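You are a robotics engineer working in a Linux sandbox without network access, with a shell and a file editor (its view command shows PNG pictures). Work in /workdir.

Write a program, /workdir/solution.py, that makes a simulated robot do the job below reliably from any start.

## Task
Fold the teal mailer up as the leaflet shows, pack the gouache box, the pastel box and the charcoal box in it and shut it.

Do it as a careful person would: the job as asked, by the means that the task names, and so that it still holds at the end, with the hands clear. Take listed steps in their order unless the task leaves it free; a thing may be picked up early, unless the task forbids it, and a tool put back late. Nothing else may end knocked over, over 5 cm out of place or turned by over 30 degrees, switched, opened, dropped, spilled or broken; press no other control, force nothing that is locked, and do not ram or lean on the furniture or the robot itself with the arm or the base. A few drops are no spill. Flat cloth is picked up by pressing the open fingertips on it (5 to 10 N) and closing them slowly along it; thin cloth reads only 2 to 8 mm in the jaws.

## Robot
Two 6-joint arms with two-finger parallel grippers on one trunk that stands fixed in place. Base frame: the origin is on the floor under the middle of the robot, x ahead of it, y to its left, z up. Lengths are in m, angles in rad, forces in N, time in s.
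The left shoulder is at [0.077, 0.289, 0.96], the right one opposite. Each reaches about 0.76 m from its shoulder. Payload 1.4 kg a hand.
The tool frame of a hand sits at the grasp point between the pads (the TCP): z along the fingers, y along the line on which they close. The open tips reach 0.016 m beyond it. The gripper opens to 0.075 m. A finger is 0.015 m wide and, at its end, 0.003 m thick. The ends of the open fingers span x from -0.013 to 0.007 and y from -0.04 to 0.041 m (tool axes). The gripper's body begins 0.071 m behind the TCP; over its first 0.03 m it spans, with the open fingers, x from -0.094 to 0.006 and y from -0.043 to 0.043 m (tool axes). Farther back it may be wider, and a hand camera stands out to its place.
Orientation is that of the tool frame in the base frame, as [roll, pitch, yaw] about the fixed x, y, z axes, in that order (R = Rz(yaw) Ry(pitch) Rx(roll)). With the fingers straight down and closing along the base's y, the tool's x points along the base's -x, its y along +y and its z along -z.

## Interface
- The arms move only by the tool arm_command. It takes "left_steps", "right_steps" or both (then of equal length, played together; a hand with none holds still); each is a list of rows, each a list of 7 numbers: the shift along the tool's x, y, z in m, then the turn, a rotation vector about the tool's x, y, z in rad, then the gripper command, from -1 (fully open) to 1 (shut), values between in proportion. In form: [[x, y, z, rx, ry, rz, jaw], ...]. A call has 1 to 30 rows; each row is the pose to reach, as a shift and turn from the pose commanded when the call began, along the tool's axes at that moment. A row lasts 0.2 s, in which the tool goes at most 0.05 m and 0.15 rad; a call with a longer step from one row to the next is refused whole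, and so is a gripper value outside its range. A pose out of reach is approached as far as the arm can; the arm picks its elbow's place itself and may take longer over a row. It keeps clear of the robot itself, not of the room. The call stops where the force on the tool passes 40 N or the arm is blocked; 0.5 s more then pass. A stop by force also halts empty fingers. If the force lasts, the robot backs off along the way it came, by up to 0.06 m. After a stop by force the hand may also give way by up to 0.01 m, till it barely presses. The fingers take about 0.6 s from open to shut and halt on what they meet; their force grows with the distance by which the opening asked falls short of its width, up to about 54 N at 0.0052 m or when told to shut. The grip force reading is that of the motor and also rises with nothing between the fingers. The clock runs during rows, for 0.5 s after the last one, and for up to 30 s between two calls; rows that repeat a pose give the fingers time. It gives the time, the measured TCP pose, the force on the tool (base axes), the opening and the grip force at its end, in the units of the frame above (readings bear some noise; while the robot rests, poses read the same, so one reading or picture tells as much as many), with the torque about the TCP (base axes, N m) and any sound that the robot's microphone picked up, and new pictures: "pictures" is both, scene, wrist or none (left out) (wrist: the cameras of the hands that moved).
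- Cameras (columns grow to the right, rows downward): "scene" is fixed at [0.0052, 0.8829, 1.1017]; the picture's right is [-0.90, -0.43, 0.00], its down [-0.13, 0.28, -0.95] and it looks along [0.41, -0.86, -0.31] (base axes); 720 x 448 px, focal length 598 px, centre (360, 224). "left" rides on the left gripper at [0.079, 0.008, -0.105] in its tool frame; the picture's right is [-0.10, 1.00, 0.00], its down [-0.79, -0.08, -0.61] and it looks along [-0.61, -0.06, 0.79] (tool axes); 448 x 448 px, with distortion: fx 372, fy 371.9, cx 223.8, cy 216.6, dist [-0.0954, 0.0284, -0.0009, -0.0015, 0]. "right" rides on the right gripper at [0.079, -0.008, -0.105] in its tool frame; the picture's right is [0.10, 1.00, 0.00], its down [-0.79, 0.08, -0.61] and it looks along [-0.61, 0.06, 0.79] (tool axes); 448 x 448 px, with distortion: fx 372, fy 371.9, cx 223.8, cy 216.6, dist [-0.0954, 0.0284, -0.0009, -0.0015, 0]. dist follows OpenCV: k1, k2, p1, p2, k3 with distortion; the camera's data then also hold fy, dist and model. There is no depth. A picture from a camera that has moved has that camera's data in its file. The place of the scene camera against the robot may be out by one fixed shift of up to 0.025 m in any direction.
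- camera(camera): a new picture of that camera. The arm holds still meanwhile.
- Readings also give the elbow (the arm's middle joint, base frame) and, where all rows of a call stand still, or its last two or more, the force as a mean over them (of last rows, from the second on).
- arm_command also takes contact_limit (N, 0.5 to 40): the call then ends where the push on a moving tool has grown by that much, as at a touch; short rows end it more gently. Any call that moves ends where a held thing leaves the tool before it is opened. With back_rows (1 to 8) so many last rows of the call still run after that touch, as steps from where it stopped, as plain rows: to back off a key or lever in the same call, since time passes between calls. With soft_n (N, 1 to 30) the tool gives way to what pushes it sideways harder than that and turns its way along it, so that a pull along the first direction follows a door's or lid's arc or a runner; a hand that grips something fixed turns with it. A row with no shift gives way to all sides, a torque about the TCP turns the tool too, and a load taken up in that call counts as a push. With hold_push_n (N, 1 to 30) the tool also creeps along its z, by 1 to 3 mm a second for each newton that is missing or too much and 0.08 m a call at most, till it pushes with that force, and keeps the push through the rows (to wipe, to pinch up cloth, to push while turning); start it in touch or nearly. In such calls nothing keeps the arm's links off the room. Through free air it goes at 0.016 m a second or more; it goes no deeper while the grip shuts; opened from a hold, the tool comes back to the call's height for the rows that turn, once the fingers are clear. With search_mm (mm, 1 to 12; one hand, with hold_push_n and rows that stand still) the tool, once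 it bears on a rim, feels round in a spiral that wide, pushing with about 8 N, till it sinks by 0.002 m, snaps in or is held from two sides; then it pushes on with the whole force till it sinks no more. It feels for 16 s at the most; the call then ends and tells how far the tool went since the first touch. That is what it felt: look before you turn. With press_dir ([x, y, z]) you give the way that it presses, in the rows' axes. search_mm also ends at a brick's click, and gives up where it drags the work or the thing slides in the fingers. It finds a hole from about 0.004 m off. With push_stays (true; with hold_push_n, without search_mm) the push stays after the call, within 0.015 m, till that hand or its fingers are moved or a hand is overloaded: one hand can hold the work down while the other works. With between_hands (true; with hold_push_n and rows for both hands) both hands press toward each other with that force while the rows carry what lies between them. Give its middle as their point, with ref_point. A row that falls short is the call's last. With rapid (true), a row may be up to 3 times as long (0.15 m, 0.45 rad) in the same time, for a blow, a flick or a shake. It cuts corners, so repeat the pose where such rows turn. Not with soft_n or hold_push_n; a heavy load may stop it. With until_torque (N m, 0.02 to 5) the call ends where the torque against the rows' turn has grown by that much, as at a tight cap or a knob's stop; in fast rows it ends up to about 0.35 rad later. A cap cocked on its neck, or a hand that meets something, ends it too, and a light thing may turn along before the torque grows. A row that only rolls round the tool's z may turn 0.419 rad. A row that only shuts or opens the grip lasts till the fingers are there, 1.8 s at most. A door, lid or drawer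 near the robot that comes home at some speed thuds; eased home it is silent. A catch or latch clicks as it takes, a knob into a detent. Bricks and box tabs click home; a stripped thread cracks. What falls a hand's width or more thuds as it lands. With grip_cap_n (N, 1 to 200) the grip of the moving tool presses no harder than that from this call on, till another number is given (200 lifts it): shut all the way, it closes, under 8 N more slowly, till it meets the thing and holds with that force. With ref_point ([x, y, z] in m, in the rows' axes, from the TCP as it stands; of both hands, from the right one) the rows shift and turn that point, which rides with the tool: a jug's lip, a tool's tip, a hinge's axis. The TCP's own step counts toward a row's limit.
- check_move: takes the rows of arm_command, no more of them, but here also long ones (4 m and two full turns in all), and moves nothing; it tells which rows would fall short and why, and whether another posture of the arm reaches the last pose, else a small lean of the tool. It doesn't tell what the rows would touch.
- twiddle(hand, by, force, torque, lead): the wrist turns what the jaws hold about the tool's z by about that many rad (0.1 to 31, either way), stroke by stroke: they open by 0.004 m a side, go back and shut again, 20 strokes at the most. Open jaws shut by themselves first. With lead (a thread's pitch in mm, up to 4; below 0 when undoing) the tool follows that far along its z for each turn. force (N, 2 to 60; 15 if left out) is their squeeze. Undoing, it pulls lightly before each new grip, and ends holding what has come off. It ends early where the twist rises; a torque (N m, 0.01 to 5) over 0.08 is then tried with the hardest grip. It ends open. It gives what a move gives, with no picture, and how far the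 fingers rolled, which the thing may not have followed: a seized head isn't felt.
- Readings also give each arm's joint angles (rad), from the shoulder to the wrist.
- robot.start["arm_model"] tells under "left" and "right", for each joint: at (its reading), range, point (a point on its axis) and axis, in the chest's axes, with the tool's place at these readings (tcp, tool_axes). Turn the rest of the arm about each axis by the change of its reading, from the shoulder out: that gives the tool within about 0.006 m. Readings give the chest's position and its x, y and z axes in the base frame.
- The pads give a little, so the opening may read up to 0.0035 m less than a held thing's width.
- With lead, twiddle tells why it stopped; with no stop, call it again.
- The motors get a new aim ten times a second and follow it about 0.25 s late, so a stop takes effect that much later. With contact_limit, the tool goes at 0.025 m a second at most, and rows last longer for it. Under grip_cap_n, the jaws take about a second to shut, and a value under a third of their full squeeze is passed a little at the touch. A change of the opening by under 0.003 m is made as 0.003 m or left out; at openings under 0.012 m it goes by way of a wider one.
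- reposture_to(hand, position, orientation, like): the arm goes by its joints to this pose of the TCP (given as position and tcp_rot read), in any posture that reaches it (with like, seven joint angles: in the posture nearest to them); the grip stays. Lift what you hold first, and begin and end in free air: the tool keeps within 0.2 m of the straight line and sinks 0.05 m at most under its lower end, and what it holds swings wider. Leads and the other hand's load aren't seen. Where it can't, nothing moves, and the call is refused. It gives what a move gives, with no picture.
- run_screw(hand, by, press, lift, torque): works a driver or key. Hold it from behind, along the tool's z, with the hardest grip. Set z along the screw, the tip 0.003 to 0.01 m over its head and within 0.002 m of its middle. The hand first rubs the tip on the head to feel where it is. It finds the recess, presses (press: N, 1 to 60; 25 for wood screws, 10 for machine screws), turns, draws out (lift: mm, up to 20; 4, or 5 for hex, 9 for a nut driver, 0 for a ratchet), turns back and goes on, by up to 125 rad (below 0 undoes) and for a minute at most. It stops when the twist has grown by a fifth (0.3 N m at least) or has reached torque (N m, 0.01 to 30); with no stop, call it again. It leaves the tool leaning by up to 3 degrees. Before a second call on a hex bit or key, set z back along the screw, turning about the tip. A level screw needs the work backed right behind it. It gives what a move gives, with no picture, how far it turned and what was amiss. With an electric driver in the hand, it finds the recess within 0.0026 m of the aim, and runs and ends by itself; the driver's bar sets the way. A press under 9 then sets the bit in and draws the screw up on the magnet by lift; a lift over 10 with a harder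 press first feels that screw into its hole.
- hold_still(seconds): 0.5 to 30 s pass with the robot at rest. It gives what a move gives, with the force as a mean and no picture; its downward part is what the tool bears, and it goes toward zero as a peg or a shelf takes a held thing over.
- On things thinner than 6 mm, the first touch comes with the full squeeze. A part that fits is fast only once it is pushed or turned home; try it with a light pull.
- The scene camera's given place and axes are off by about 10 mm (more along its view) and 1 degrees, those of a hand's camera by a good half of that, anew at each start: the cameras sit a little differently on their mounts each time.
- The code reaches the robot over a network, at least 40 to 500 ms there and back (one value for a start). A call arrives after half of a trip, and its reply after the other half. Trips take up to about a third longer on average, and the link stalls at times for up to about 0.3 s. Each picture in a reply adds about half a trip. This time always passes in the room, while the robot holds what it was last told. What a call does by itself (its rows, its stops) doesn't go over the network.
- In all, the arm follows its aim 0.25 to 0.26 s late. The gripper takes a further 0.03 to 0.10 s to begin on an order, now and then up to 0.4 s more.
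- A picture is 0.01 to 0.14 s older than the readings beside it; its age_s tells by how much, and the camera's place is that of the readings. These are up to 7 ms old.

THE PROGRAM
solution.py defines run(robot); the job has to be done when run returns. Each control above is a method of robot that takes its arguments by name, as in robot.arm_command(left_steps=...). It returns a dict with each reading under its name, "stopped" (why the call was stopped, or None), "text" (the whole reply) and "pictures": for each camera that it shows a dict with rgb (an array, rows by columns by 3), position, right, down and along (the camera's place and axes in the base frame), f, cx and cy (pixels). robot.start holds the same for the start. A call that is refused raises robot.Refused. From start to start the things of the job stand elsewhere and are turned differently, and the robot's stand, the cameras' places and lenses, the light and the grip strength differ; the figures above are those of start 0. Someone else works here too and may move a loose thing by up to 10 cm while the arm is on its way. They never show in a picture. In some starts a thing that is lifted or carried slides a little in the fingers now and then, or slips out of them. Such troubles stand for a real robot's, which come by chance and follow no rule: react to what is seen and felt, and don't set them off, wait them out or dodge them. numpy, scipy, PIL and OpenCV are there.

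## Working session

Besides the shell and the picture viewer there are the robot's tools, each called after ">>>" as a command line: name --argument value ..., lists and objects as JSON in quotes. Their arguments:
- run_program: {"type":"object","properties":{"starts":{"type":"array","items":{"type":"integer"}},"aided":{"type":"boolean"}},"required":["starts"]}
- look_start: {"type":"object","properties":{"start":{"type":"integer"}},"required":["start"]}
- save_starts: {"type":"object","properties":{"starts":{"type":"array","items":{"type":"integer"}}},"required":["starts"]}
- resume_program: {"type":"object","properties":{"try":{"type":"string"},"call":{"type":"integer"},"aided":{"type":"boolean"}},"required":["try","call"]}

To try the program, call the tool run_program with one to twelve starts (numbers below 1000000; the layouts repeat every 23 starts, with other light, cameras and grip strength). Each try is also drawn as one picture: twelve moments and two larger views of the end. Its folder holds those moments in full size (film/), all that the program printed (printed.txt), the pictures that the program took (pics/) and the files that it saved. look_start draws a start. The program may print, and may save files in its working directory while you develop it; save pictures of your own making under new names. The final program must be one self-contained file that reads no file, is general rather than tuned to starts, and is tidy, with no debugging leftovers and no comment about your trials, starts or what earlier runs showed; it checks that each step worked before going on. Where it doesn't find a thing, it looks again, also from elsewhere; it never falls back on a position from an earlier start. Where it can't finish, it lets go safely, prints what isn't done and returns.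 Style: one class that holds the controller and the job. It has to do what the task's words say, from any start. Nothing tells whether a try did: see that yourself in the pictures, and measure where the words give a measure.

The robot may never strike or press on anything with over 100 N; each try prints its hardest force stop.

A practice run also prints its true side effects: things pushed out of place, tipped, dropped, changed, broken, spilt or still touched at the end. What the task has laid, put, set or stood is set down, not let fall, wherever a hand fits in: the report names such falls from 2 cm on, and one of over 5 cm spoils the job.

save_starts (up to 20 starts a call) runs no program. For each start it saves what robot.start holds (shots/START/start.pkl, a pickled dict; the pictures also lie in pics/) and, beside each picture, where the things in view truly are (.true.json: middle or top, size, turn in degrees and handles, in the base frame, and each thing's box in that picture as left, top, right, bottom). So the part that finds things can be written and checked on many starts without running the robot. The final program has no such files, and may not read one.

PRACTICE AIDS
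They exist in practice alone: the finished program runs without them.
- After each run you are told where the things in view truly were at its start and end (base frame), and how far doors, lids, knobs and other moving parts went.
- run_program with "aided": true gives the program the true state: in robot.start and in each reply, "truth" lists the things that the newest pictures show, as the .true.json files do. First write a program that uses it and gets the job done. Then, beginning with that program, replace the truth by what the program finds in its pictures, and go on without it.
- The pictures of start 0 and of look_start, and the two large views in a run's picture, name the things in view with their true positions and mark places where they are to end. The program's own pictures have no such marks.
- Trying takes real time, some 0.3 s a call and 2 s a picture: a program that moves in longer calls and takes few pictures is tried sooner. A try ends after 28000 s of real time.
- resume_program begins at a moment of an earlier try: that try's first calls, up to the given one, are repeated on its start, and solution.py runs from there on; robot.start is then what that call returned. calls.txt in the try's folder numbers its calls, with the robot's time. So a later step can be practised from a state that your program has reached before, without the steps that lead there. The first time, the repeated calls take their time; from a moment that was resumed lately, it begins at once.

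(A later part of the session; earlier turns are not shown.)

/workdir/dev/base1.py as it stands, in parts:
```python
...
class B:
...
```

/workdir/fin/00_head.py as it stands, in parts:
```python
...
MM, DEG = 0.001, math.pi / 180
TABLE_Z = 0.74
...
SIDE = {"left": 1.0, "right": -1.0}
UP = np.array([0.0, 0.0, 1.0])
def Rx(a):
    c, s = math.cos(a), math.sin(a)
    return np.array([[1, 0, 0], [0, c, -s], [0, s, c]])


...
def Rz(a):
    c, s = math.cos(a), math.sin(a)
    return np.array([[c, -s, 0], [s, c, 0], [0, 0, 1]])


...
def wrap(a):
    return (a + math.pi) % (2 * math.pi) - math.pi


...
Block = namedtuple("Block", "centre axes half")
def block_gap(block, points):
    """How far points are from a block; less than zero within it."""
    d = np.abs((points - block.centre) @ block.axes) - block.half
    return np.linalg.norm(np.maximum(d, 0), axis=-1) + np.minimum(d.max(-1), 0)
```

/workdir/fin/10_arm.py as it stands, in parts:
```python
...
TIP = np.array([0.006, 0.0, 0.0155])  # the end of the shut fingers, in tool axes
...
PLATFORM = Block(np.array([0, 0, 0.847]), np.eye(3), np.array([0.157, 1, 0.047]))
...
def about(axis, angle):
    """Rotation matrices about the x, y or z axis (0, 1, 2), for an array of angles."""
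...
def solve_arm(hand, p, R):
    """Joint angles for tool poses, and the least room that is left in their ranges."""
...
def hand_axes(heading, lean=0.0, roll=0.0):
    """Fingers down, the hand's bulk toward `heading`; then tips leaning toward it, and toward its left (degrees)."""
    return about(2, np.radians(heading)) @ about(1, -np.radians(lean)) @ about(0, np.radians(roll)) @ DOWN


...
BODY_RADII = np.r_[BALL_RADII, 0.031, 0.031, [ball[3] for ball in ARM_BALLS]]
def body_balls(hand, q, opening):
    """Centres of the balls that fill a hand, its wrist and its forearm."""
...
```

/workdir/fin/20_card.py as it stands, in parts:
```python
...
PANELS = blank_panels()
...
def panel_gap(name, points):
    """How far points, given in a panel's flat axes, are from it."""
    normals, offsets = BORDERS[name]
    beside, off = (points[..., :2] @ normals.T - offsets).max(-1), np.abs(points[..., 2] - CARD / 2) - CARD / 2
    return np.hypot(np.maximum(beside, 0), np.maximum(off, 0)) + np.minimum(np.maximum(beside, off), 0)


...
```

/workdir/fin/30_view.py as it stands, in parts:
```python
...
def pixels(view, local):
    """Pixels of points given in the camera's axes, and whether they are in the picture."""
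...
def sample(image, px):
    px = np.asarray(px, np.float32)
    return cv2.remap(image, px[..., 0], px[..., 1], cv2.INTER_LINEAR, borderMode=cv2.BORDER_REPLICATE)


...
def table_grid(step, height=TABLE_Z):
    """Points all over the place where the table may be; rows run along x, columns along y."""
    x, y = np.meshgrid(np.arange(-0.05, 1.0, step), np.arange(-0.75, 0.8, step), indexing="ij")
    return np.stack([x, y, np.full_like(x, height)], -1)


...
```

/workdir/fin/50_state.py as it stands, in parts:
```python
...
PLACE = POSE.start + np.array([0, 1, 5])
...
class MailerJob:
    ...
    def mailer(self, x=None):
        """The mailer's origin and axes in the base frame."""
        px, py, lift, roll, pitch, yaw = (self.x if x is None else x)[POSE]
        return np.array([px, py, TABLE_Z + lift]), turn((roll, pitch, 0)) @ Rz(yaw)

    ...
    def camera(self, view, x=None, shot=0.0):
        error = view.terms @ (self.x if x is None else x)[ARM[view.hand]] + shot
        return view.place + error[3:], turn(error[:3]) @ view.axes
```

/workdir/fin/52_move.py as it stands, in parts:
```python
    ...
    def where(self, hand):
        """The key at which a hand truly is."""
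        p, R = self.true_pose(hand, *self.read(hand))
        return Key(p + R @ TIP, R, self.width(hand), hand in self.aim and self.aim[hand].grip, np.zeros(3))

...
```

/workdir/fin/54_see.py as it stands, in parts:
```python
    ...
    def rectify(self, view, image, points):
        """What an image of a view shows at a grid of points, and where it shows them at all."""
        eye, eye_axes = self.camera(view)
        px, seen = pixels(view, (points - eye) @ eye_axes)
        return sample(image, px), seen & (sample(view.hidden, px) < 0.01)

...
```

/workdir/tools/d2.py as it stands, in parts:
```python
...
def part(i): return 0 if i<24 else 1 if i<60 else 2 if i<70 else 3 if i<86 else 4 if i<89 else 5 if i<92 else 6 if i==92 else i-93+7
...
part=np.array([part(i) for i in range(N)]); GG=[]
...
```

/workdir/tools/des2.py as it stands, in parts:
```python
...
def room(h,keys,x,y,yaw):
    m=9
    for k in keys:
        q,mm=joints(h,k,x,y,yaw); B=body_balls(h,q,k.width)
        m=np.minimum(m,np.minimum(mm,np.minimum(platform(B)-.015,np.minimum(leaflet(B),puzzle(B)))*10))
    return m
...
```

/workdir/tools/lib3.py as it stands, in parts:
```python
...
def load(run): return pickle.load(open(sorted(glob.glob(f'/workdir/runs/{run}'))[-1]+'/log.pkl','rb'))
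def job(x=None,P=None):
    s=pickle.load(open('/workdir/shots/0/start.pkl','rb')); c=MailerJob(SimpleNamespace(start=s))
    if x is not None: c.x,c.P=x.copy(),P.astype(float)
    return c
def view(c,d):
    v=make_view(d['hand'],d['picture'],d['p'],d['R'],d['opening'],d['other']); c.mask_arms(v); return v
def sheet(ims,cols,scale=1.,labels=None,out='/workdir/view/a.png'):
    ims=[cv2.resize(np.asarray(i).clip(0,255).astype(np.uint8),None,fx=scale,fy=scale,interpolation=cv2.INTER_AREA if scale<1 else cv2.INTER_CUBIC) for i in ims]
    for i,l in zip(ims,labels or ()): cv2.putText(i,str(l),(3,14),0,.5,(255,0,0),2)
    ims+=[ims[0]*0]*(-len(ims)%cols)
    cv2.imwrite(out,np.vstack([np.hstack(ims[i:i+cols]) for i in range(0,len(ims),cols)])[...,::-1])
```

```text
truly, parts that move: teal mailer left inner wall turns from 90 (shut) to 0 (open) degrees: -0 at the start, -0 to -0 on the way, -0 at the end; teal mailer left wall top turns from 90 (shut) to 0 (open) degrees: -0 at the start, -0 to -0 on the way, -0 at the end; teal mailer left outer wall turns from 90 (shut) to 0 (open) degrees: 0 at the start, 0 to 0 on the way, 0 at the end; teal mailer left back ear turns from 90 (shut) to 0 (open) degrees: -0 at the start, -0 to -0 on the way, -0 at the end; teal mailer left front ear turns from 90 (shut) to 0 (open) degrees: -0 at the start, -0 to -0 on the way, -0 at the end; teal mailer left lid wing turns from 90 (shut) to 0 (open) degrees: -0 at the start, -0 to -0 on the way, -0 at the end; teal mailer back wall turns from 90 (shut) to 0 (open) degrees: 0 at the start, 0 to 0 on the way, 0 at the end; teal mailer front wall turns from 90 (shut) to 0 (open) degrees: -0 at the start, -0 to -0 on the way, -0 at the end

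start 21: the program ran to its end; ended at 96 s after 68 calls; force stops 0; side effects: none; picture: runs/056_start21/film.png
truly, at the start (base frame, m): teal mailer middle [0.324, 0.179, 0.741], turned -33.0 degrees; gouache box middle [0.571, -0.037, 0.748], turned -87.0 degrees; teal mailer inside top [0.327, 0.182, 0.743], turned -33.0 degrees; pastel box middle [0.441, -0.158, 0.748], turned -40.0 degrees; charcoal box middle [0.469, -0.063, 0.748], turned -43.0 degrees; teal mailer back wall middle [0.375, 0.257, 0.741], turned to -0.0 degrees (shut 90.0, open 0.0); teal mailer left back ear middle [0.272, 0.322, 0.741], turned to 0.0 degrees (shut 90.0, open 0.0); teal mailer left outer wall middle [0.214, 0.251, 0.741], turned to -0.0 degrees (shut 90.0, open 0.0); teal mailer front wall middle [0.274, 0.102, 0.741], turned to 0.0 degrees (shut 90.0, open 0.0); teal mailer right front ear middle [0.376, 0.037, 0.741], turned to -0.0 degrees (shut 90.0, open 0.0); teal mailer lid middle [0.424, 0.333, 0.741], turned to -0.0 degrees (shut 90.0, open 0.0); teal mailer right back ear middle [0.476, 0.189, 0.741], turned to 0.0 degrees (shut 90.0, open 0.0); teal mailer left wall top middle [0.183, 0.271, 0.741], turned to 0.0 degrees (shut 90.0, open 0.0); teal mailer right outer wall middle [0.435, 0.107, 0.741], turned to -0.0 degrees (shut 90.0, open 0.0); teal mailer left front ear middle [0.173, 0.169, 0.741], turned to -0.0 degrees (shut 90.0, open 0.0); teal mailer left lid wing middle [0.331, 0.394, 0.741], turned to 0.0 degrees (shut 90.0, open 0.0)
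truly, at the end (base frame, m): teal mailer middle [0.324, 0.179, 0.741], turned -33.0 degrees; gouache box middle [0.571, -0.037, 0.748], turned -87.0 degrees; teal mailer inside top [0.327, 0.182, 0.743], turned -33.0 degrees; pastel box middle [0.441, -0.158, 0.748], turned -40.0 degrees; charcoal box middle [0.469, -0.063, 0.748], turned -43.0 degrees; teal mailer right front ear middle [0.376, 0.037, 0.741], turned to -0.0 degrees (shut 90.0, open 0.0); teal mailer front wall middle [0.274, 0.102, 0.741], turned to 0.0 degrees (shut 90.0, open 0.0); teal mailer right outer wall middle [0.435, 0.107, 0.741], turned to -0.0 degrees (shut 90.0, open 0.0); teal mailer right wall top middle [0.466, 0.087, 0.741], turned to 0.0 degrees (shut 90.0, open 0.0); teal mailer right inner wall middle [0.496, 0.067, 0.741], turned to 0.0 degrees (shut 90.0, open 0.0); teal mailer right back ear middle [0.476, 0.189, 0.741], turned to 0.0 degrees (shut 90.0, open 0.0); teal mailer back wall middle [0.375, 0.257, 0.741], turned to -0.0 degrees (shut 90.0, open 0.0); teal mailer left front ear middle [0.173, 0.169, 0.741], turned to -0.0 degrees (shut 90.0, open 0.0); teal mailer left outer wall middle [0.214, 0.251, 0.741], turned to -0.0 degrees (shut 90.0, open 0.0); teal mailer left wall top middle [0.183, 0.271, 0.741], turned to 0.0 degrees (shut 90.0, open 0.0); teal mailer left back ear middle [0.272, 0.322, 0.741], turned to 0.0 degrees (shut 90.0, open 0.0)
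truly, parts that move: teal mailer back wall turns from 90 (shut) to 0 (open) degrees: -0 at the start, -0 to -0 on the way, -0 at the end; teal mailer left back ear turns from 90 (shut) to 0 (open) degrees: 0 at the start, 0 to 0 on the way, 0 at the end; teal mailer left outer wall turns from 90 (shut) to 0 (open) degrees: -0 at the start, -0 to -0 on the way, -0 at the end; teal mailer front wall turns from 90 (shut) to 0 (open) degrees: 0 at the start, 0 to 0 on the way, 0 at the end; teal mailer right front ear turns from 90 (shut) to 0 (open) degrees: -0 at the start, -0 to -0 on the way, -0 at the end; teal mailer lid turns from 90 (shut) to 0 (open) degrees: -0 at the start, -0 to -0 on the way, -0 at the end; teal mailer right back ear turns from 90 (shut) to 0 (open) degrees: 0 at the start, 0 to 0 on the way, 0 at the end; teal mailer left wall top turns from 90 (shut) to 0 (open) degrees: 0 at the start, 0 to 0 on the way, 0 at the end
```

```bash
cd /workdir
for n in 0 1 5 9 10 11 15 16 17 18 19 21; do echo $n $(cat runs/056_start$n/log.txt | cut -c1-150); done; python3 - <<'E'
import sys; sys.path.insert(0,'tools'); from lib3 import *
ims=[]; N=(0,1,5,9,10,11,15,16,17,18,19,21)
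for n in N:
    L=load(f'056_start{n}'); c=job(L['x'],L['P']); G=table_grid(.004); st=[]
    for d in L['views']:
        v=view(c,d); im,seen=c.rectify(v,v.rgb,G); eye=c.camera(v)[0]; D=np.linalg.norm(G-eye,axis=-1)
        im=im/np.percentile(v.light[v.hidden<.01],90)*220; im[~seen|((eye[2]-.74)/D<.3)]=np.nan; st.append(im)
    import warnings; warnings.simplefilter('ignore')
    ims.append(np.nan_to_num(np.nanmedian(st,0))[::-1,::-1])
sheet(ims,4,1,N)
E
```

```text
0 blank [-0.011 -0.004] -3.0 1.0336498351490826 cal [-0.008 0.002] 0.6393828071621463 [ 0.001 -0.005 -0.006 -0.001 -0.001 0.002] [-0.001 0.002 0.002 0.002 -0.006 0.002] calls 68 robot time 74.3 real 54
1 blank [0.011 0.007] 1.0 1.0914841878914885 cal [-0.008 -0.002] -0.13773261661322067 [ 0.002 0.002 0.018 -0.001 -0.001 0.021] [-0.006 0.001 -0.004 0.003 0.002 -0.004] calls 69 robot time 89.4 real 57
5 blank [-0.01 0.001] 7.105427357601002e-15 0.8804937494236444 cal [-0.002 -0. ] 0.07688214388191739 [-0.001 -0.007 -0.003 -0. -0.003 -0.002] [-0.003 -0.005 -0.003 -0.005 0.001 0.008] calls 70 robot time 85.0 real 55
9 blank [-0.006 0. ] 0.0 0.9058041779891305 cal [-0.003 -0.001] -0.14204443297484204 [ 0.004 -0.005 -0. 0.003 0.003 -0.004] [-0. -0.004 0.002 -0.001 -0.001 -0.002] calls 67 robot time 82.8 real 56
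10 blank [-0.016 -0.016] 3.0 0.6804006013938849 cal [ 0.008 -0.001] 0.48374816709247526 [-0.007 -0.001 0.006 0.008 0.001 -0.011] [-0.004 0.003 0.006 0.004 0.005 0.004] calls 70 robot time 95.4 real 57
11 blank [-0.02 -0.006] 4.0 0.981523285533994 cal [0.002 0.003] 0.2697103919281467 [ 0.013 -0.005 0.002 0. -0.001 0.004] [ 0.005 0.008 -0.028 -0.009 0. 0.011] calls 68 robot time 83.4 real 57
15 blank [-0.012 -0.022] 8.0 0.766358957350629 cal [-0.009 -0.013] 1.489001754667754 [-0. -0.001 0.012 -0. -0.004 0.001] [-0.003 0.009 -0.004 -0.014 0.009 0.011] calls 70 robot time 87.1 real 56
16 blank [-0.018 0. ] -5.0 0.9421205973756906 cal [-0.008 -0.005] -0.3309974980377124 [-0.008 0.001 0.007 -0.007 0.005 0.005] [-0.001 -0.007 -0.006 -0.001 -0.001 -0.001] calls 69 robot time 87.2 real 56
17 blank [-0.026 0. ] 0.0 0.8026858276525691 cal [0. 0.003] -0.10357251744642326 [-0.007 0.004 -0.002 0.004 0.001 -0. ] [ 0.001 -0.004 0.009 0.002 -0. -0.004] calls 70 robot time 90.9 real 58
18 blank [-0.003 -0.015] 7.0 0.6382119432271378 cal [ 0.007 -0.003] -0.27082265836459385 [ 0. 0.003 0.001 0.001 -0.004 0.002] [ 0. 0.001 0.004 0.001 -0.005 -0.001] calls 69 robot time 80.8 real 53
19 blank [-0.006 0.007] -1.0 0.9770106448544962 cal [-0.004 -0.003] -0.4259186592159949 [-0.006 0. -0.002 0.004 0.005 0.003] [-0.004 0.004 -0.006 0.009 0.002 -0.006] calls 68 robot time 72.1 real 53
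21 blank [-0.019 0.001] 1.0 1.0341824895582654 cal [-0.003 -0.003] -0.31069938747886283 [ 0.004 -0.011 0.004 0. -0.004 -0.001] [ 0.003 -0.002 -0.004 0.006 -0.005 -0.006] calls 68 robot time 94.5 real 57
```

View /workdir/view/a.png

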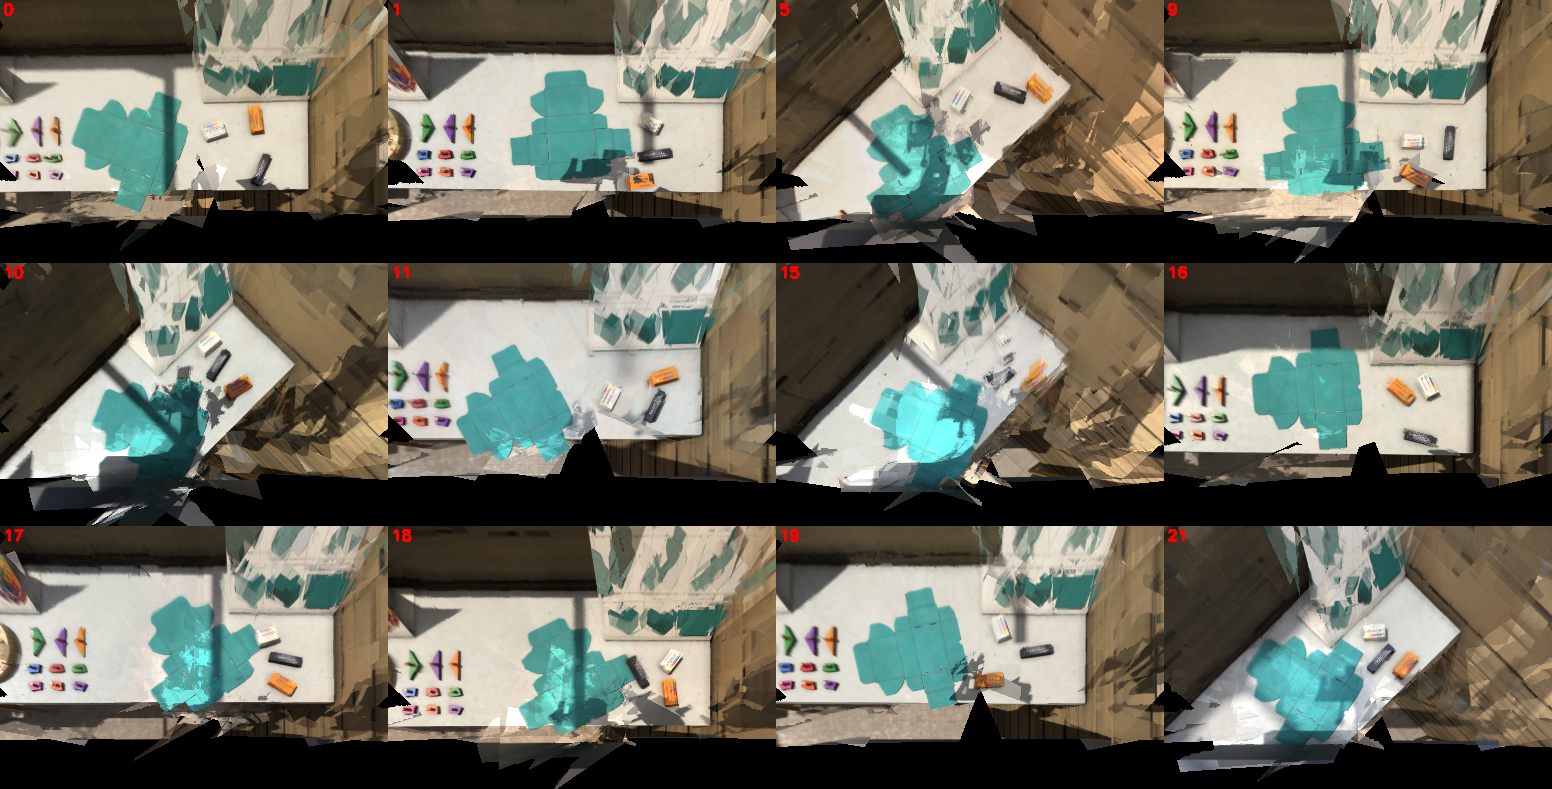

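```bash
cd /workdir && cat > tools/lf0.py <<'E'
import sys; sys.path.insert(0,'tools'); from lib3 import *
import warnings; warnings.simplefilter('ignore')
from scipy.optimize import minimize
def stack(c,V,G,f):
    st=[]
    for v in V:
        im,seen=c.rectify(v,f(v),G); im=im.copy(); im[~seen]=np.nan
        if seen.mean()>.05: st.append(im)
    return np.array(st)
ims=[]
for n,p0 in ((1,(.595,-.33,-90,27)),(0,(.6,-.22,-90,27))):
    L=load(f'056_start{n}'); c=job(L['x'],L['P']); V=[view(c,d) for d in L['views']]
    def grid(p,s=.002,m=0):
        a,b=np.meshgrid(np.arange(-.21-m,.21+m,s),np.arange(.3+m,-m,-s)); R=Rz(p[2]*DEG)
        return np.array([p[0],p[1],.74])+a[...,None]*R[:,0]+b[...,None]*(R[:,1]*math.sin(p[3]*DEG)+UP*math.cos(p[3]*DEG))
    def cost(q):
        st=stack(c,V,grid((q[0]/100,p0[1],q[1],q[2]),.004),lambda v:np.clip(v.teal,0,.3)); k=(~np.isnan(st)).sum(0); return np.nansum(np.nanvar(st,0)*k)/np.maximum(k-1,0).sum()
    r=minimize(cost,[p0[0]*100,p0[2],p0[3]],method='Nelder-Mead',options=dict(initial_simplex=np.array([p0[0]*100,p0[2],p0[3]])+np.r_[np.zeros((1,3)),np.diag([1,2,4])],maxfev=120)); print(r.x,r.fun)
    p=(r.x[0]/100,p0[1],r.x[1],r.x[2]); G=grid(p,.001,.03)
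    im=np.nan_to_num(np.nanmedian(stack(c,V,G,lambda v:v.rgb/np.percentile(v.light[v.hidden<.01],90)*220),0))
    for k in range(30,480,50): im[:6,k]=(255,0,0)
    for k in range(30,360,50): im[k,:6]=(255,0,0)
    ims.append(im[:360,:480])
# parapet at the right end, start 0: sweep of vertical planes and a section
def section(c,V,pts,along):
    G=pts[...,None,:]+along; sh=G.shape[:-1]; G=G.reshape(sh[0],-1,3)
    st=stack(c,V,G,lambda v:np.log(v.light+5)-cv2.GaussianBlur(np.log(v.light+5),(0,0),4)); st=st.reshape(len(st),*sh); m=np.nanmean(st,-1); return np.nanmean(m,0)
y,z=np.meshgrid(np.arange(-.36,-.66,-.002),np.arange(1.02,.7,-.002))
S=section(c,V,np.stack([y*0,y,z],-1),np.c_[np.arange(.25,.6,.02),np.zeros((18,2))])
im=np.repeat(cv2.resize(np.nan_to_num(S)*900+128,(340,360))[...,None],3,2); 
for k in (.74,.84,.94): im[int((1.02-k)/.32*360),:10]=(255,0,0)
for k in (.4,.5,.6): im[:10,int((k-.36)/.3*340)]=(255,0,0)
ims.append(np.pad(im,((0,0),(0,140),(0,0)))); sheet(ims,3)
E
python3 tools/lf0.py
```

```text
[ 58.026 -91.256  29.555] 0.0010858087166684192
[ 58.501 -89.861  30.346] 0.00029443546804314207
```

View /workdir/view/a.png

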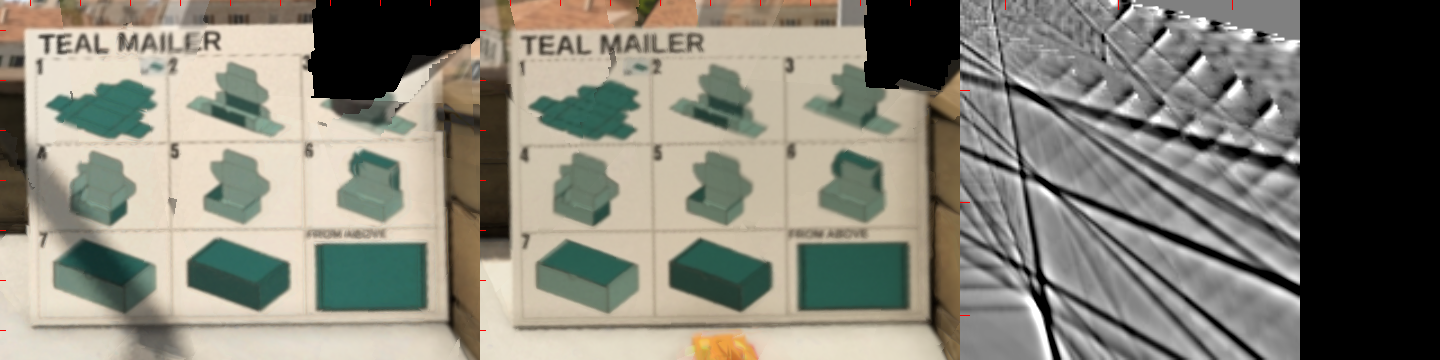

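```bash
cd /workdir && cat >> tools/lib3.py <<'E'
def gauge(L,c):
    """maps true points into the estimate's frame"""
    t=L['views'][0]['truth']['teal mailer']; o,A=c.mailer(); B=Rz(t['yaw']*DEG); o0=np.array([*t['centre'][:2],.74])
    return lambda p:o+A@B.T@(np.array(p)-o0), c.x[PLACE][2]-t['yaw']*DEG
E
cat > tools/bx0.py <<'E'
import sys; sys.path.insert(0,'tools'); from lib3 import *
ims=[]
for n in (18,19,10):
    L=load(f'056_start{n}'); c=job(L['x'],L['P']); V=[view(c,d) for d in L['views']]; g,dy=gauge(L,c)
    for name in ('gouache box','pastel box','charcoal box'):
        t=L['truth'][name]; o=g(t['centre']); o[2]=t['foot_top_z'][1]; R=Rz(t['yaw']*DEG+dy)
        a,b=np.meshgrid(np.arange(-.07,.07,.0004),np.arange(.036,-.036,-.0004)); G=o+a[...,None]*R[:,0]+b[...,None]*R[:,1]
        best=[]
        for v in V:
            im,seen=c.rectify(v,v.rgb,G); e=c.camera(v)[0]-o
            if seen.mean()>.97: best.append((np.linalg.norm(e)**2/e[2],im))
        im=min(best,key=lambda x:x[0])[1].copy(); print(name,len(best),min(b[0] for b in best))
        im[:5,::25]=(255,0,0); im[15::25,:5]=(255,0,0); ims.append(im)
sheet(ims,3,1.3)
E
python3 tools/bx0.py
```

```text
gouache box 4 0.5610232790967621
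pastel box 1 0.49714859059283517
charcoal box 2 0.5191028576020477
gouache box 5 0.7864653434042385Traceback (most recent call last):
  File "/workdir/tools/bx0.py", line 12, in <module>
    im=min(best,key=lambda x:x[0])[1].copy(); print(name,len(best),min(b[0] for b in best))
       ~~~^^^^^^^^^^^^^^^^^^^^^^^^
ValueError: min() iterable argument is empty
```

View /workdir/view/a.png

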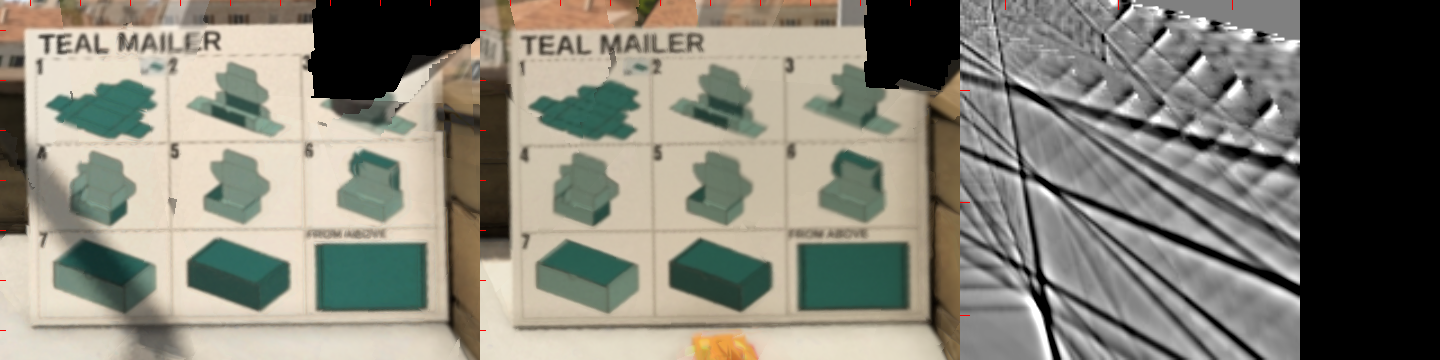

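```bash
cd /workdir && sed -i 's/for n in (18,19,10)/for n in (18,21,0)/; s/seen.mean()>.97/seen.mean()>.85/; s/print(name,len(best),min(b\[0\] for b in best))//' tools/bx0.py && python3 tools/bx0.py; cat > tools/sv1.py <<'E'
import sys; sys.path.insert(0,'tools'); from lib3 import *
import itertools
L=load('056_start0'); c=job(L['x'],L['P']); V={d['hand']:view(c,d) for d in (L['views'][0],L['views'][6])}
X,Y=np.meshgrid(np.arange(.2,.74,.015),np.arange(-.5,.62,.015)); G=np.stack([X,Y,X*0+.75],-1); C=[]
for h,v in V.items():
    e,a=v.R.T@(v.place-v.p),v.R.T@v.axes
    for x,y,z,hd,ln in itertools.product((.24,.28,.32,.36,.40),(-.05,.02,.1,.2,.3,.36),(.98,1.0,1.03),range(-120,121,20),(-10,0,10,20,30)):
        R=hand_axes(hd,ln); p=np.array([x,y*SIDE[h],z])-R@TIP; q,m=solve_arm(h,p,R)
        if m<.17: continue
        B=body_balls(h,q,.075)
        if (block_gap(PLATFORM,B)-BODY_RADII)[:-3].min()<.04 or (B[:,1]*SIDE[h]).min()<-.12 or B[:,0].max()>.5: continue
        Lc=(G-p-R@e)@(R@a); px,ok=pixels(v,Lc); ok&=sample(v.hidden,px)<.01
        d=np.linalg.norm(Lc,axis=-1); ok=cv2.erode(ok.astype(np.uint8),np.ones((5,5)),borderValue=1)*np.clip(1.6-d*d/((p+R@e)[2]-.75),0,1)
        C.append(((h,x,y*SIDE[h],z,hd,ln),ok))
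W=np.where((Y<.1)&(X+.0*Y<.74),1.,.15)*np.where((X>.58)&(Y<-.3),.2,1); miss=np.ones_like(X); print(len(C))
for k in range(13):
    b=max(C,key=lambda c:(c[1]*miss*W).sum()); miss*=1-.8*b[1]; print(b[0],round((miss*W).sum()/W.sum(),3))
for r in miss.T[::-3]: print(''.join(str(min(9,int(a*10))) for a in r[::-1]))
E
python3 tools/sv1.py
```

```text
2628
('left', 0.36, 0.1, 1.03, -60, 20) 0.733
('right', 0.28, -0.36, 1.0, 20, 10) 0.56
('left', 0.36, 0.2, 1.0, -60, 10) 0.428
('right', 0.32, -0.2, 0.98, -60, 20) 0.345
('right', 0.4, -0.1, 1.03, 20, 20) 0.279
('right', 0.28, -0.2, 0.98, -100, -10) 0.236
('right', 0.36, -0.2, 1.0, 60, 10) 0.201
('left', 0.24, 0.36, 1.0, 0, 10) 0.167
('right', 0.4, -0.2, 1.03, 0, 20) 0.136
('left', 0.4, 0.3, 1.03, 40, 20) 0.114
('right', 0.28, -0.3, 1.0, -40, 10) 0.097
('right', 0.36, -0.1, 1.03, 60, 20) 0.08
('left', 0.32, 0.3, 0.98, 100, -10) 0.068
766666555544433333333333338866442222001112000011111111111123433335555553333
665555544432222222222222227795555210011000000001110000000012112244444441334
555544444332211111110111111773444100000000000000000000000000111233333212222
544443333331111110000000000332000011000000000000000000000000000222221001111
444333332222000000000001011000000000000000000000000000000000000000000000000
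113333222220000000221111131000000000000000000000000000000000000000000000000
111002222111002100000001332220000000000000000000000000000000000000000000000
333000221199111110000001322221000000000000000000000000000000000000000000000
329921111111111000000000000000000000000000000000000000000000000000000000122
222220000000000000000000000000022000000000010000000000000000000000000000000
322221111111111100000000000003222200000000001000022000000001111000000000000
322222111111888776611110442211111000000000000000001100000001111110000000000
332222211999988776611000322221111130000000000003341000000000001111000002000
```

View /workdir/view/a.png

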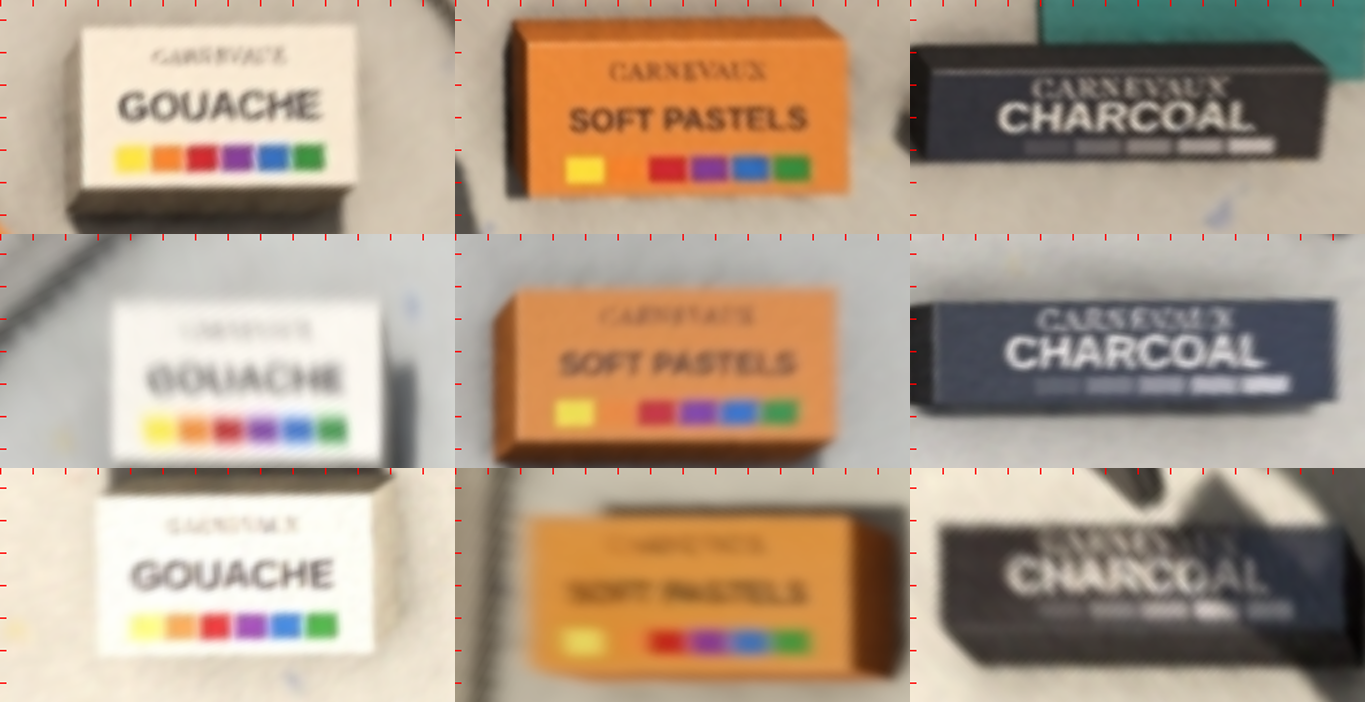

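```bash
cd /workdir && cat > fin/32_things.py <<'E'
# ---------------------------------------------------------------- the leaflet and the boxes

LEAFLET_LEAN, LEAFLET_WIDTH, LEAFLET_HEIGHT = 30 * DEG, 0.42, 0.3
LEAFLET_TO_EDGE = 0.36  # from the foot of the leaflet, whose stand is at the back of the table, to the front edge
PARAPET_TOP, PARAPET_LIP = 0.95, 0.02


def leaflet_marks():
    """Points on the leaflet, from the middle of its foot, with weights: plus on its drawings, minus between them."""
    drawn = [(a + da, b + db) for a in (-134, 0, 134) for b, wide in ((52, 30), (137, 12), (218, 14))
             for da in (-wide, wide) for db in (-10, 10)]
    bare = [(a, b) for a in (-200, -67, 67, 200) for b in (42, 62, 127, 147, 228)]
    bare += [(a, b) for a in (-134, 0, 134) for b in (10, 95, 182, 275)]
    a, b = np.array(drawn + bare).T * MM
    weights = np.r_[np.full(len(drawn), 1 / len(drawn)), np.full(len(bare), -1 / len(bare))]
    return np.c_[a, b * math.sin(LEAFLET_LEAN), b * math.cos(LEAFLET_LEAN)], weights


SWATCHES = ((250, 225, 70), (245, 135, 55), (205, 40, 50), (135, 65, 150), (55, 110, 190), (60, 145, 70))
GREYS = tuple((60 + 25 * k, 60 + 25 * k, 70 + 24 * k) for k in range(6))
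# Size (mm), colour, swatches (colours, pitch, height, place) and lines of text (colour, length, height, place).
BOXES = {
    "gouache": ((85, 50, 17), (235, 232, 222), (SWATCHES, 10.9, 8.3, -15.8),
                (((140, 135, 130), 62, 9.5, 0), ((205, 200, 190), 41, 5, 15.5))),
    "pastel": ((100, 48, 17), (228, 135, 62), (SWATCHES, 12.7, 8, -15.5),
               (((155, 98, 58), 73, 8, 0), ((200, 120, 60), 48, 5.5, 14.7))),
    "charcoal": ((125, 32, 16), (52, 56, 72), (GREYS, 16, 5, -10.2),
                 (((140, 140, 148), 80, 10, 0), ((95, 97, 110), 60, 6.5, 9.7))),
}


def opponents(rgb):
    """Brightness and two colour contrasts, on a log scale, so that light and colour cast only shift them."""
    logs = np.log(rgb.astype(np.float32) + 15)
    return logs @ np.array([[0.25, 1, 0], [0.25, -1, 0.8], [0.25, 0, -0.8]], np.float32)


def box_template(name, step, rim=4):
    """The top of a box with a rim of table round it; rows run along its length."""
    (length, width, _), colour, (swatches, pitch, height, place), lines = BOXES[name]
    a, b = np.meshgrid(*[(np.arange(4 * n) - (4 * n - 1) / 2) * step / MM / 4
                         for n in (round((size + 2 * rim) * MM / step) for size in (length, width))], indexing="ij")
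    image = np.full(a.shape + (3,), 160.0)
    patches = [(colour, 0, length, width, 0)] + [(ink, 0, *rest) for ink, *rest in lines]
    patches += [(ink, (k - 2.5) * pitch, 0.9 * pitch, height, place) for k, ink in enumerate(swatches)]
    for ink, middle, long, high, up in patches:
        image[(np.abs(a - middle) < long / 2) & (np.abs(b - up) < high / 2)] = ink
    image = cv2.resize(cv2.GaussianBlur(image, (0, 0), 1.0 * MM / step * 4), None, fx=0.25, fy=0.25,
                       interpolation=cv2.INTER_AREA)
    return opponents(image)


def likeness(image, seen, template):
    """How like the template each part of an image is, in pattern and in contrast; 1 at the most."""
    pattern = template - template.mean((0, 1))
    count, (rows, columns) = template[..., 0].size, template.shape[:2]

    def sums(values):
        total = cv2.integral(values.astype(np.float64))
        return total[rows:, columns:] - total[:-rows, columns:] - total[rows:, :-columns] + total[:-rows, :-columns]

    shared = cv2.matchTemplate(image, pattern, cv2.TM_CCORR)
    spread = sums((image ** 2).sum(2)) - (sums(image) ** 2).sum(2) / count
    return np.where(sums(seen) > 0.85 * count, 2 * shared / (spread + (pattern ** 2).sum()), 0)


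def box_block(name, place):
    size = np.array(BOXES[name][0]) * MM
    return Block(np.array([*place[:2], TABLE_Z + size[2] / 2]), Rz(place[2]), size / 2)


E
cat > fin/57_room.py <<'E'
    def find_leaflet(self, views):
        """The middle of the leaflet's foot and its turn, from its teal drawings."""
        marks, weights = leaflet_marks()
        step, slices = 0.01, {}
        for height in set(marks[:, 2]):
            found = [self.rectify(view, view.teal, table_grid(step, TABLE_Z + height)) for view in views]
            count = sum(seen for _, seen in found)
            slices[height] = sum(seen * np.clip(teal, 0, 0.3) for teal, seen in found) / (count + 0.3)
        best = (-1.0, None)
        for yaw in np.arange(-170, -9, 4) * DEG:
            cells = np.round(marks @ Rz(yaw).T / step).astype(int)
            score = sum(w * np.roll(slices[z], -cell[:2], (0, 1)) for w, z, cell in zip(weights, marks[:, 2], cells))
            at = np.unravel_index(score.argmax(), score.shape)
            best = max(best, (score[at], (*table_grid(step)[at][:2], yaw)))
        trials = np.array(best[1]) + np.random.default_rng(1).normal(size=(600, 3)) * (0.01, 0.01, 0.04)
        points = np.c_[trials[:, :2], np.full(len(trials), TABLE_Z)][:, None] + marks @ about(2, -trials[:, 2])
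        found = [self.rectify(view, view.teal, points) for view in views]
        teal = sum(seen * np.clip(teal, 0, 0.3) for teal, seen in found) / (sum(seen for _, seen in found) + 0.3)
        if best[0] < 0.06:
            raise RuntimeError("the leaflet is not to be seen")
        return trials[np.argsort(teal @ weights)[-25:]].mean(0), best[0]

    def map_room(self, views, margin):
        """Finds the leaflet, the table's edges, the parapet round it and the things on its far part."""
        (x, y, yaw), self.score = self.find_leaflet(views)
        foot, axes, step = np.array([x, y, TABLE_Z]), Rz(yaw), 5 * MM
        a, b = np.meshgrid(np.arange(-1.0, 0.5, step), np.arange(0.02 - LEAFLET_TO_EDGE, -0.02, step), indexing="ij")
        grid = foot + np.stack([a, b, np.full_like(a, 0.01)], -1) @ axes.T
        found = [self.rectify(view, opponents(view.rgb)[..., 1:], grid) for view in views]
        colour = np.ma.median(np.ma.array([c for c, _ in found], mask=[np.dstack([~s, ~s]) for _, s in found]), 0)
        colour = (colour - np.ma.median(colour[np.abs(a) < 0.2], 0)).filled(0)
        warmth = np.median(colour.sum(2), 1)
        rise = np.convolve(warmth, [1] * 6 + [-1] * 6, "same")
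        end = a[np.where((a[:, 0] > LEAFLET_WIDTH / 2 - 0.03) & (a[:, 0] < 0.42), rise, -9).argmax(), 0]
        origin, mailer_axes = self.mailer()
        blank = np.min([panel_gap(name, (grid - origin) @ mailer_axes) for name in PANELS], 0) < 0.025 + margin
        gaudy = (np.linalg.norm(colour, axis=2) > 0.3) & ~blank & (grid[..., 0] > PLATFORM.half[0] + 0.04)
        gaudy = cv2.erode((gaudy & (grid[..., 1] > origin[1])).astype(np.uint8), np.ones((3, 3)))
        others = a[gaudy > 0].max() + 0.012 if gaudy.any() else a.min()

        def block(low, high):
            low, high = np.array(low) - margin, np.array(high) + margin
            return Block(foot + axes @ (low + high) / 2, axes, (high - low) / 2)

        tilted, half = axes @ Rx(-LEAFLET_LEAN), np.array([LEAFLET_WIDTH, 0.1, LEAFLET_HEIGHT]) / 2
        self.table = block((others, -LEAFLET_TO_EDGE, 0), (end, 0.22, 0))
        self.room = {"leaflet": Block(foot + tilted @ (half * (0, 1, 1)), tilted, half + margin + 0.005),
                     "stand": block((-half[0], 0.1, -0.1), (half[0], 0.3, 0.14)),
                     "back parapet": block((-2, 0.2, -1), (1, 1, PARAPET_TOP - TABLE_Z)),
                     "end parapet": block((end, -2, -1), (1, 1, PARAPET_TOP - TABLE_Z)),
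                     "lip": block((end - PARAPET_LIP, -2, PARAPET_TOP - TABLE_Z - 0.04), (1, 1, PARAPET_TOP - TABLE_Z)),
                     "other things": block((-2, -LEAFLET_TO_EDGE, -0.1), (others, 0.03, 0.028))}

    def match_box(self, view, name, around, reach, yaws, step, height):
        """The best likeness, and the place and turn that give it, of a box within reach of a point."""
        image, template, best = opponents(view.rgb), box_template(name, step), (0.0, tuple(around) + (0.0,))
        counts = np.array(template.shape[:2]) + 2 * int(reach / step)
        flat = np.stack(np.meshgrid(*[(np.arange(n) - (n - 1) / 2) * step for n in counts], [0.0], indexing="ij"), -1)
        for yaw in yaws:
            grid = (*around, TABLE_Z + height) + flat[:, :, 0] @ Rz(yaw).T
            found, seen = self.rectify(view, image, grid)
            score = likeness(found, seen, template)
            at = np.unravel_index(score.argmax(), score.shape)
            middle = (grid[at] + grid[at[0] + template.shape[0] - 1, at[1] + template.shape[1] - 1]) / 2
            best = max(best, (score[at], (*middle[:2], yaw)))
        return best

    def see_box(self, view, name, around, reach, level=0.0):
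        """Searches a picture for a box, coarsely and then finely."""
        height = level + BOXES[name][0][2] * MM
        score, place = self.match_box(view, name, around, reach, np.arange(0, 360, 12) * DEG, 3.5 * MM, height)
        if score > 0.4:
            yaws = place[2] + np.arange(-9, 9.1, 1.5) * DEG
            score, place = self.match_box(view, name, place[:2], 7 * MM, yaws, 1 * MM, height)
        return score, np.array(place)

    def find_boxes(self, views, names):
        """Looks for boxes all over the part of the table that each picture shows."""
        grid, sightings = table_grid(0.02), {name: [] for name in names}
        for view in views:
            seen = self.rectify(view, view.light, grid)[1] & (block_gap(self.table, grid) < 0.02)
            seen &= np.linalg.norm(grid - view.place, axis=-1) < 0.62
            if seen.sum() > 20:
                centre, reach = cv2.minEnclosingCircle(grid[seen][:, :2].astype(np.float32))
                for name in names:
                    score, place = self.see_box(view, name, centre, reach)
                    if block_gap(self.table, box_block(name, place).centre) < 0.03:
                        sightings[name].append((score, place))
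        return sightings

E
cat > tools/rm0.py <<'E'
import sys; sys.path.insert(0,'tools'); from lib3 import *
for n in map(int,sys.argv[1:]):
    L=load(f'056_start{n}'); c=job(L['x'],L['P']); V=[view(c,d) for d in L['views']]; g,dy=gauge(L,c)
    c0=job(); c0.x[PLACE]=c.x[PLACE]; V0=[view(c0,d) for d in L['views'][:12]]
    s=f'{n}'; t0=time.time()
    for cc,vv,m in ((c0,V0,.03),(c,V,0)):
        cc.map_room(vv,m); T=cc.table; f=T.centre+T.axes@[0,.07,0]; lf=cc.room['leaflet']; foot=lf.centre-lf.axes@[0,.05,.15]; a=(T.centre-foot)@T.axes[:,0]
        s+=f' | foot {foot[:2]} {math.atan2(T.axes[1,0],T.axes[0,0])/DEG:.1f} s{cc.score:.2f} end {a+T.half[0]-m:.3f} others {a-T.half[0]+m:.3f}'
    print(s,f'{time.time()-t0:.1f}s'); t0=time.time()
    S=c.find_boxes(V[:12],BOXES)
    for name,l in S.items():
        t=L['truth'][name+' box']; p=g(t['centre'])
        print('    ',name[:3],' '.join(f"{sc:.2f}/{np.linalg.norm(pl[:2]-p[:2])*1000:.0f}/{wrap(pl[2]-dy-t['yaw']*DEG)/DEG:.0f}" for sc,pl in sorted(l,key=lambda x:-x[0])[:7]))
    print(f'     {time.time()-t0:.1f}s')
E
python3 tools/rm0.py 0 1 5 9 10 11 > /tmp/a & python3 tools/rm0.py 15 16 17 18 19 21 > /tmp/b; wait; cat /tmp/a /tmp/b
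```

```text
0 | foot [ 0.564 -0.23 ] -88.3 s0.11 end 0.205 others -0.823 | foot [ 0.587 -0.226] -90.8 s0.16 end 0.205 others -0.758 1.1s
     gou 0.82/4/-0 0.81/5/-0 0.53/168/79 0.47/166/81 0.31/352/-143 0.28/28/-179 0.26/194/73
     pas 0.71/2/1 0.67/3/1 0.60/1/1 0.57/4/-1 0.33/23/173 0.29/779/149 0.27/772/137
     cha 0.49/13/180 0.46/5/4 0.46/198/-155 0.38/861/-23 0.37/477/147 0.36/473/157 0.35/238/-167
     9.9s
1 | foot [ 0.619 -0.338] -91.8 s0.13 end 0.205 others -0.798 | foot [ 0.587 -0.335] -91.6 s0.16 end 0.205 others -0.773 1.2s
     gou 0.72/5/1 0.72/5/1 0.66/3/-0 0.65/4/-0 0.60/5/-0 0.32/708/-86 0.31/710/70
     pas 0.68/5/-1 0.37/699/-124 0.35/694/-124 0.32/686/-112 0.25/226/140 0.23/225/152 0.22/224/140
     cha 0.51/276/82 0.48/68/-120 0.44/142/-72 0.43/144/-72 0.42/68/93 0.35/683/130 0.33/561/82
     10.4s
5 | foot [0.161 0.136] -92.1 s0.08 end 0.180 others -1.000 | foot [0.706 0.059] -48.7 s0.13 end 0.275 others -1.000 1.1s
     gou 0.90/8/1 0.86/8/-0 0.70/3/1 0.66/9/-0 0.47/316/76 0.47/313/76 0.45/315/76
     pas 0.66/13/1 0.64/14/1 0.54/6/-2 0.47/10/1 0.29/318/-69 0.27/36/75 0.24/861/87
     cha 0.58/11/-0 0.55/8/1 0.54/27/-0 0.50/690/64 0.49/611/-111 0.45/452/99 0.42/508/-150
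     9.4s
9 | foot [0.204 0.234] -109.9 s0.08 end 0.180 others -0.368 | foot [ 0.583 -0.194] -91.3 s0.16 end 0.295 others -0.683 1.1s
     gou 0.87/4/1 0.85/2/1 0.84/2/1 0.34/684/-112 0.30/687/32 0.27/260/104 0.27/694/8
     pas 0.43/5/3 0.39/734/-83 0.36/734/-71 0.34/713/-71 0.29/137/-155 0.28/131/-155 0.24/398/169
     cha 0.56/11/180 0.55/164/-177 0.43/511/99 0.39/382/100 0.35/498/-80
     9.6s
10 | foot [0.19  0.137] -82.2 s0.07 end 0.180 others -1.000 | foot [0.695 0.01 ] -45.1 s0.18 end 0.195 others -1.000 1.1s
     gou 0.72/15/-0 0.67/7/1 0.63/11/1 0.62/13/-0 0.44/211/-11 0.24/105/135 0.23/447/-177
     pas 0.71/6/-1 0.62/6/0 0.55/16/-1 0.22/572/-166 0.22/752/-166 0.21/709/-166 0.21/674/-166
     cha 0.79/8/-1 0.67/17/1 0.53/661/167 0.44/323/-100 0.44/248/-13 0.41/270/151 0.40/433/82
     9.2s
11 | foot [ 0.591 -0.214] -88.4 s0.13 end 0.215 others -0.763 | foot [ 0.643 -0.222] -89.9 s0.19 end 0.230 others -0.768 1.1s
     gou 0.88/3/-1 0.88/1/-1 0.80/20/-1 0.49/248/131 0.45/248/131 0.33/653/158 0.31/644/146
     pas 0.72/6/2 0.64/3/-1 0.64/26/-1 0.61/20/-1 0.61/26/-3 0.39/850/50 0.38/849/50
     cha 0.47/216/25 0.46/5/1 0.43/18/-1 0.31/371/85
     9.2s
15 | foot [0.188 0.157] -94.7 s0.08 end 0.180 others -1.000 | foot [0.188 0.215] -117.2 s0.09 end 0.180 others -1.000 1.1s
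     gou 0.32/819/-138 0.25/384/54 0.23/644/-6
     pas 0.25/824/3 0.23/722/3 0.23/771/3
     cha 0.48/798/-175 0.48/304/107 0.38/661/2
     3.3s
16 | foot [ 0.558 -0.228] -87.7 s0.11 end 0.210 others -0.763 | foot [ 0.591 -0.235] -92.3 s0.17 end 0.225 others -0.773 1.2s
     gou 0.89/8/-1 0.83/12/-1 0.72/11/0 0.66/4/-1 0.58/1/-1 0.29/367/69 0.29/364/57
     pas 0.78/11/1 0.71/9/1 0.69/3/1 0.68/1/1 0.37/704/107 0.32/699/107 0.30/43/-97
     cha 0.56/5/180 0.47/222/102 0.45/614/117 0.40/266/151 0.35/502/-17 0.35/560/91 0.32/520/-173
     10.0s
17 | foot [ 0.595 -0.319] -90.3 s0.09 end 0.205 others -0.758 | foot [ 0.646 -0.326] -92.1 s0.17 end 0.210 others -0.763 1.1s
     gou 0.80/2/-1 0.78/4/-1 0.74/2/-1 0.73/3/-1 0.63/11/-2 0.51/193/-49 0.33/731/-157
     pas 0.75/3/-0 0.73/1/-0 0.71/2/-0 0.61/5/-0 0.39/810/-71 0.36/806/-83 0.33/197/49
     cha 0.49/248/-77 0.43/118/115 0.40/119/101 0.38/302/17 0.38/114/-91 0.37/840/53 0.37/323/13
     9.3s
18 | foot [0.19  0.052] -97.2 s0.09 end 0.180 others -0.623 | foot [ 0.54  -0.277] -90.5 s0.16 end 0.210 others -0.768 1.2s
     gou 0.84/3/1 0.84/4/-1 0.83/4/-1 0.81/2/-1 0.28/814/-22 0.25/815/-142 0.23/595/-10
     pas 0.71/2/0 0.37/849/-30 0.34/25/162 0.33/844/-30 0.31/13/6 0.30/841/-174 0.29/816/-6
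     cha 0.54/312/-28 0.48/1/1 0.38/73/-88 0.38/269/116 0.35/743/-76 0.35/744/-76
     9.9s
19 | foot [ 0.641 -0.236] -92.1 s0.10 end 0.220 others -0.763 | foot [ 0.641 -0.233] -92.1 s0.17 end 0.210 others -0.763 1.1s
     gou 0.80/3/-2 0.80/3/-0 0.78/4/-2 0.76/2/-0 0.60/4/-0 0.33/682/-116 0.28/343/64
     pas 0.79/1/1 0.38/629/62 0.37/629/74 0.22/481/-82 0.22/45/-70 0.22/177/-94 0.21/452/74
     cha 0.51/13/-180 0.50/13/-180 0.46/229/81 0.44/138/-130 0.42/4/0 0.41/186/104 0.38/4/-1
     9.4s
21 | foot [ 0.614 -0.004] -51.3 s0.09 end 0.230 others -1.000 | foot [ 0.66  -0.019] -44.5 s0.19 end 0.195 others -1.000 1.2s
     gou 0.89/1/-1 0.87/6/-1 0.82/9/0 0.48/180/45 0.30/163/27 0.29/161/39 0.27/366/-153
     pas 0.73/6/-0 0.64/2/-2 0.56/3/-2 0.26/288/-8 0.25/275/-20 0.25/301/-20 0.24/303/-32
     cha 0.63/7/1 0.61/9/1 0.50/504/-2 0.49/426/177 0.49/651/177 0.48/566/178 0.42/125/-92
     9.4s
```

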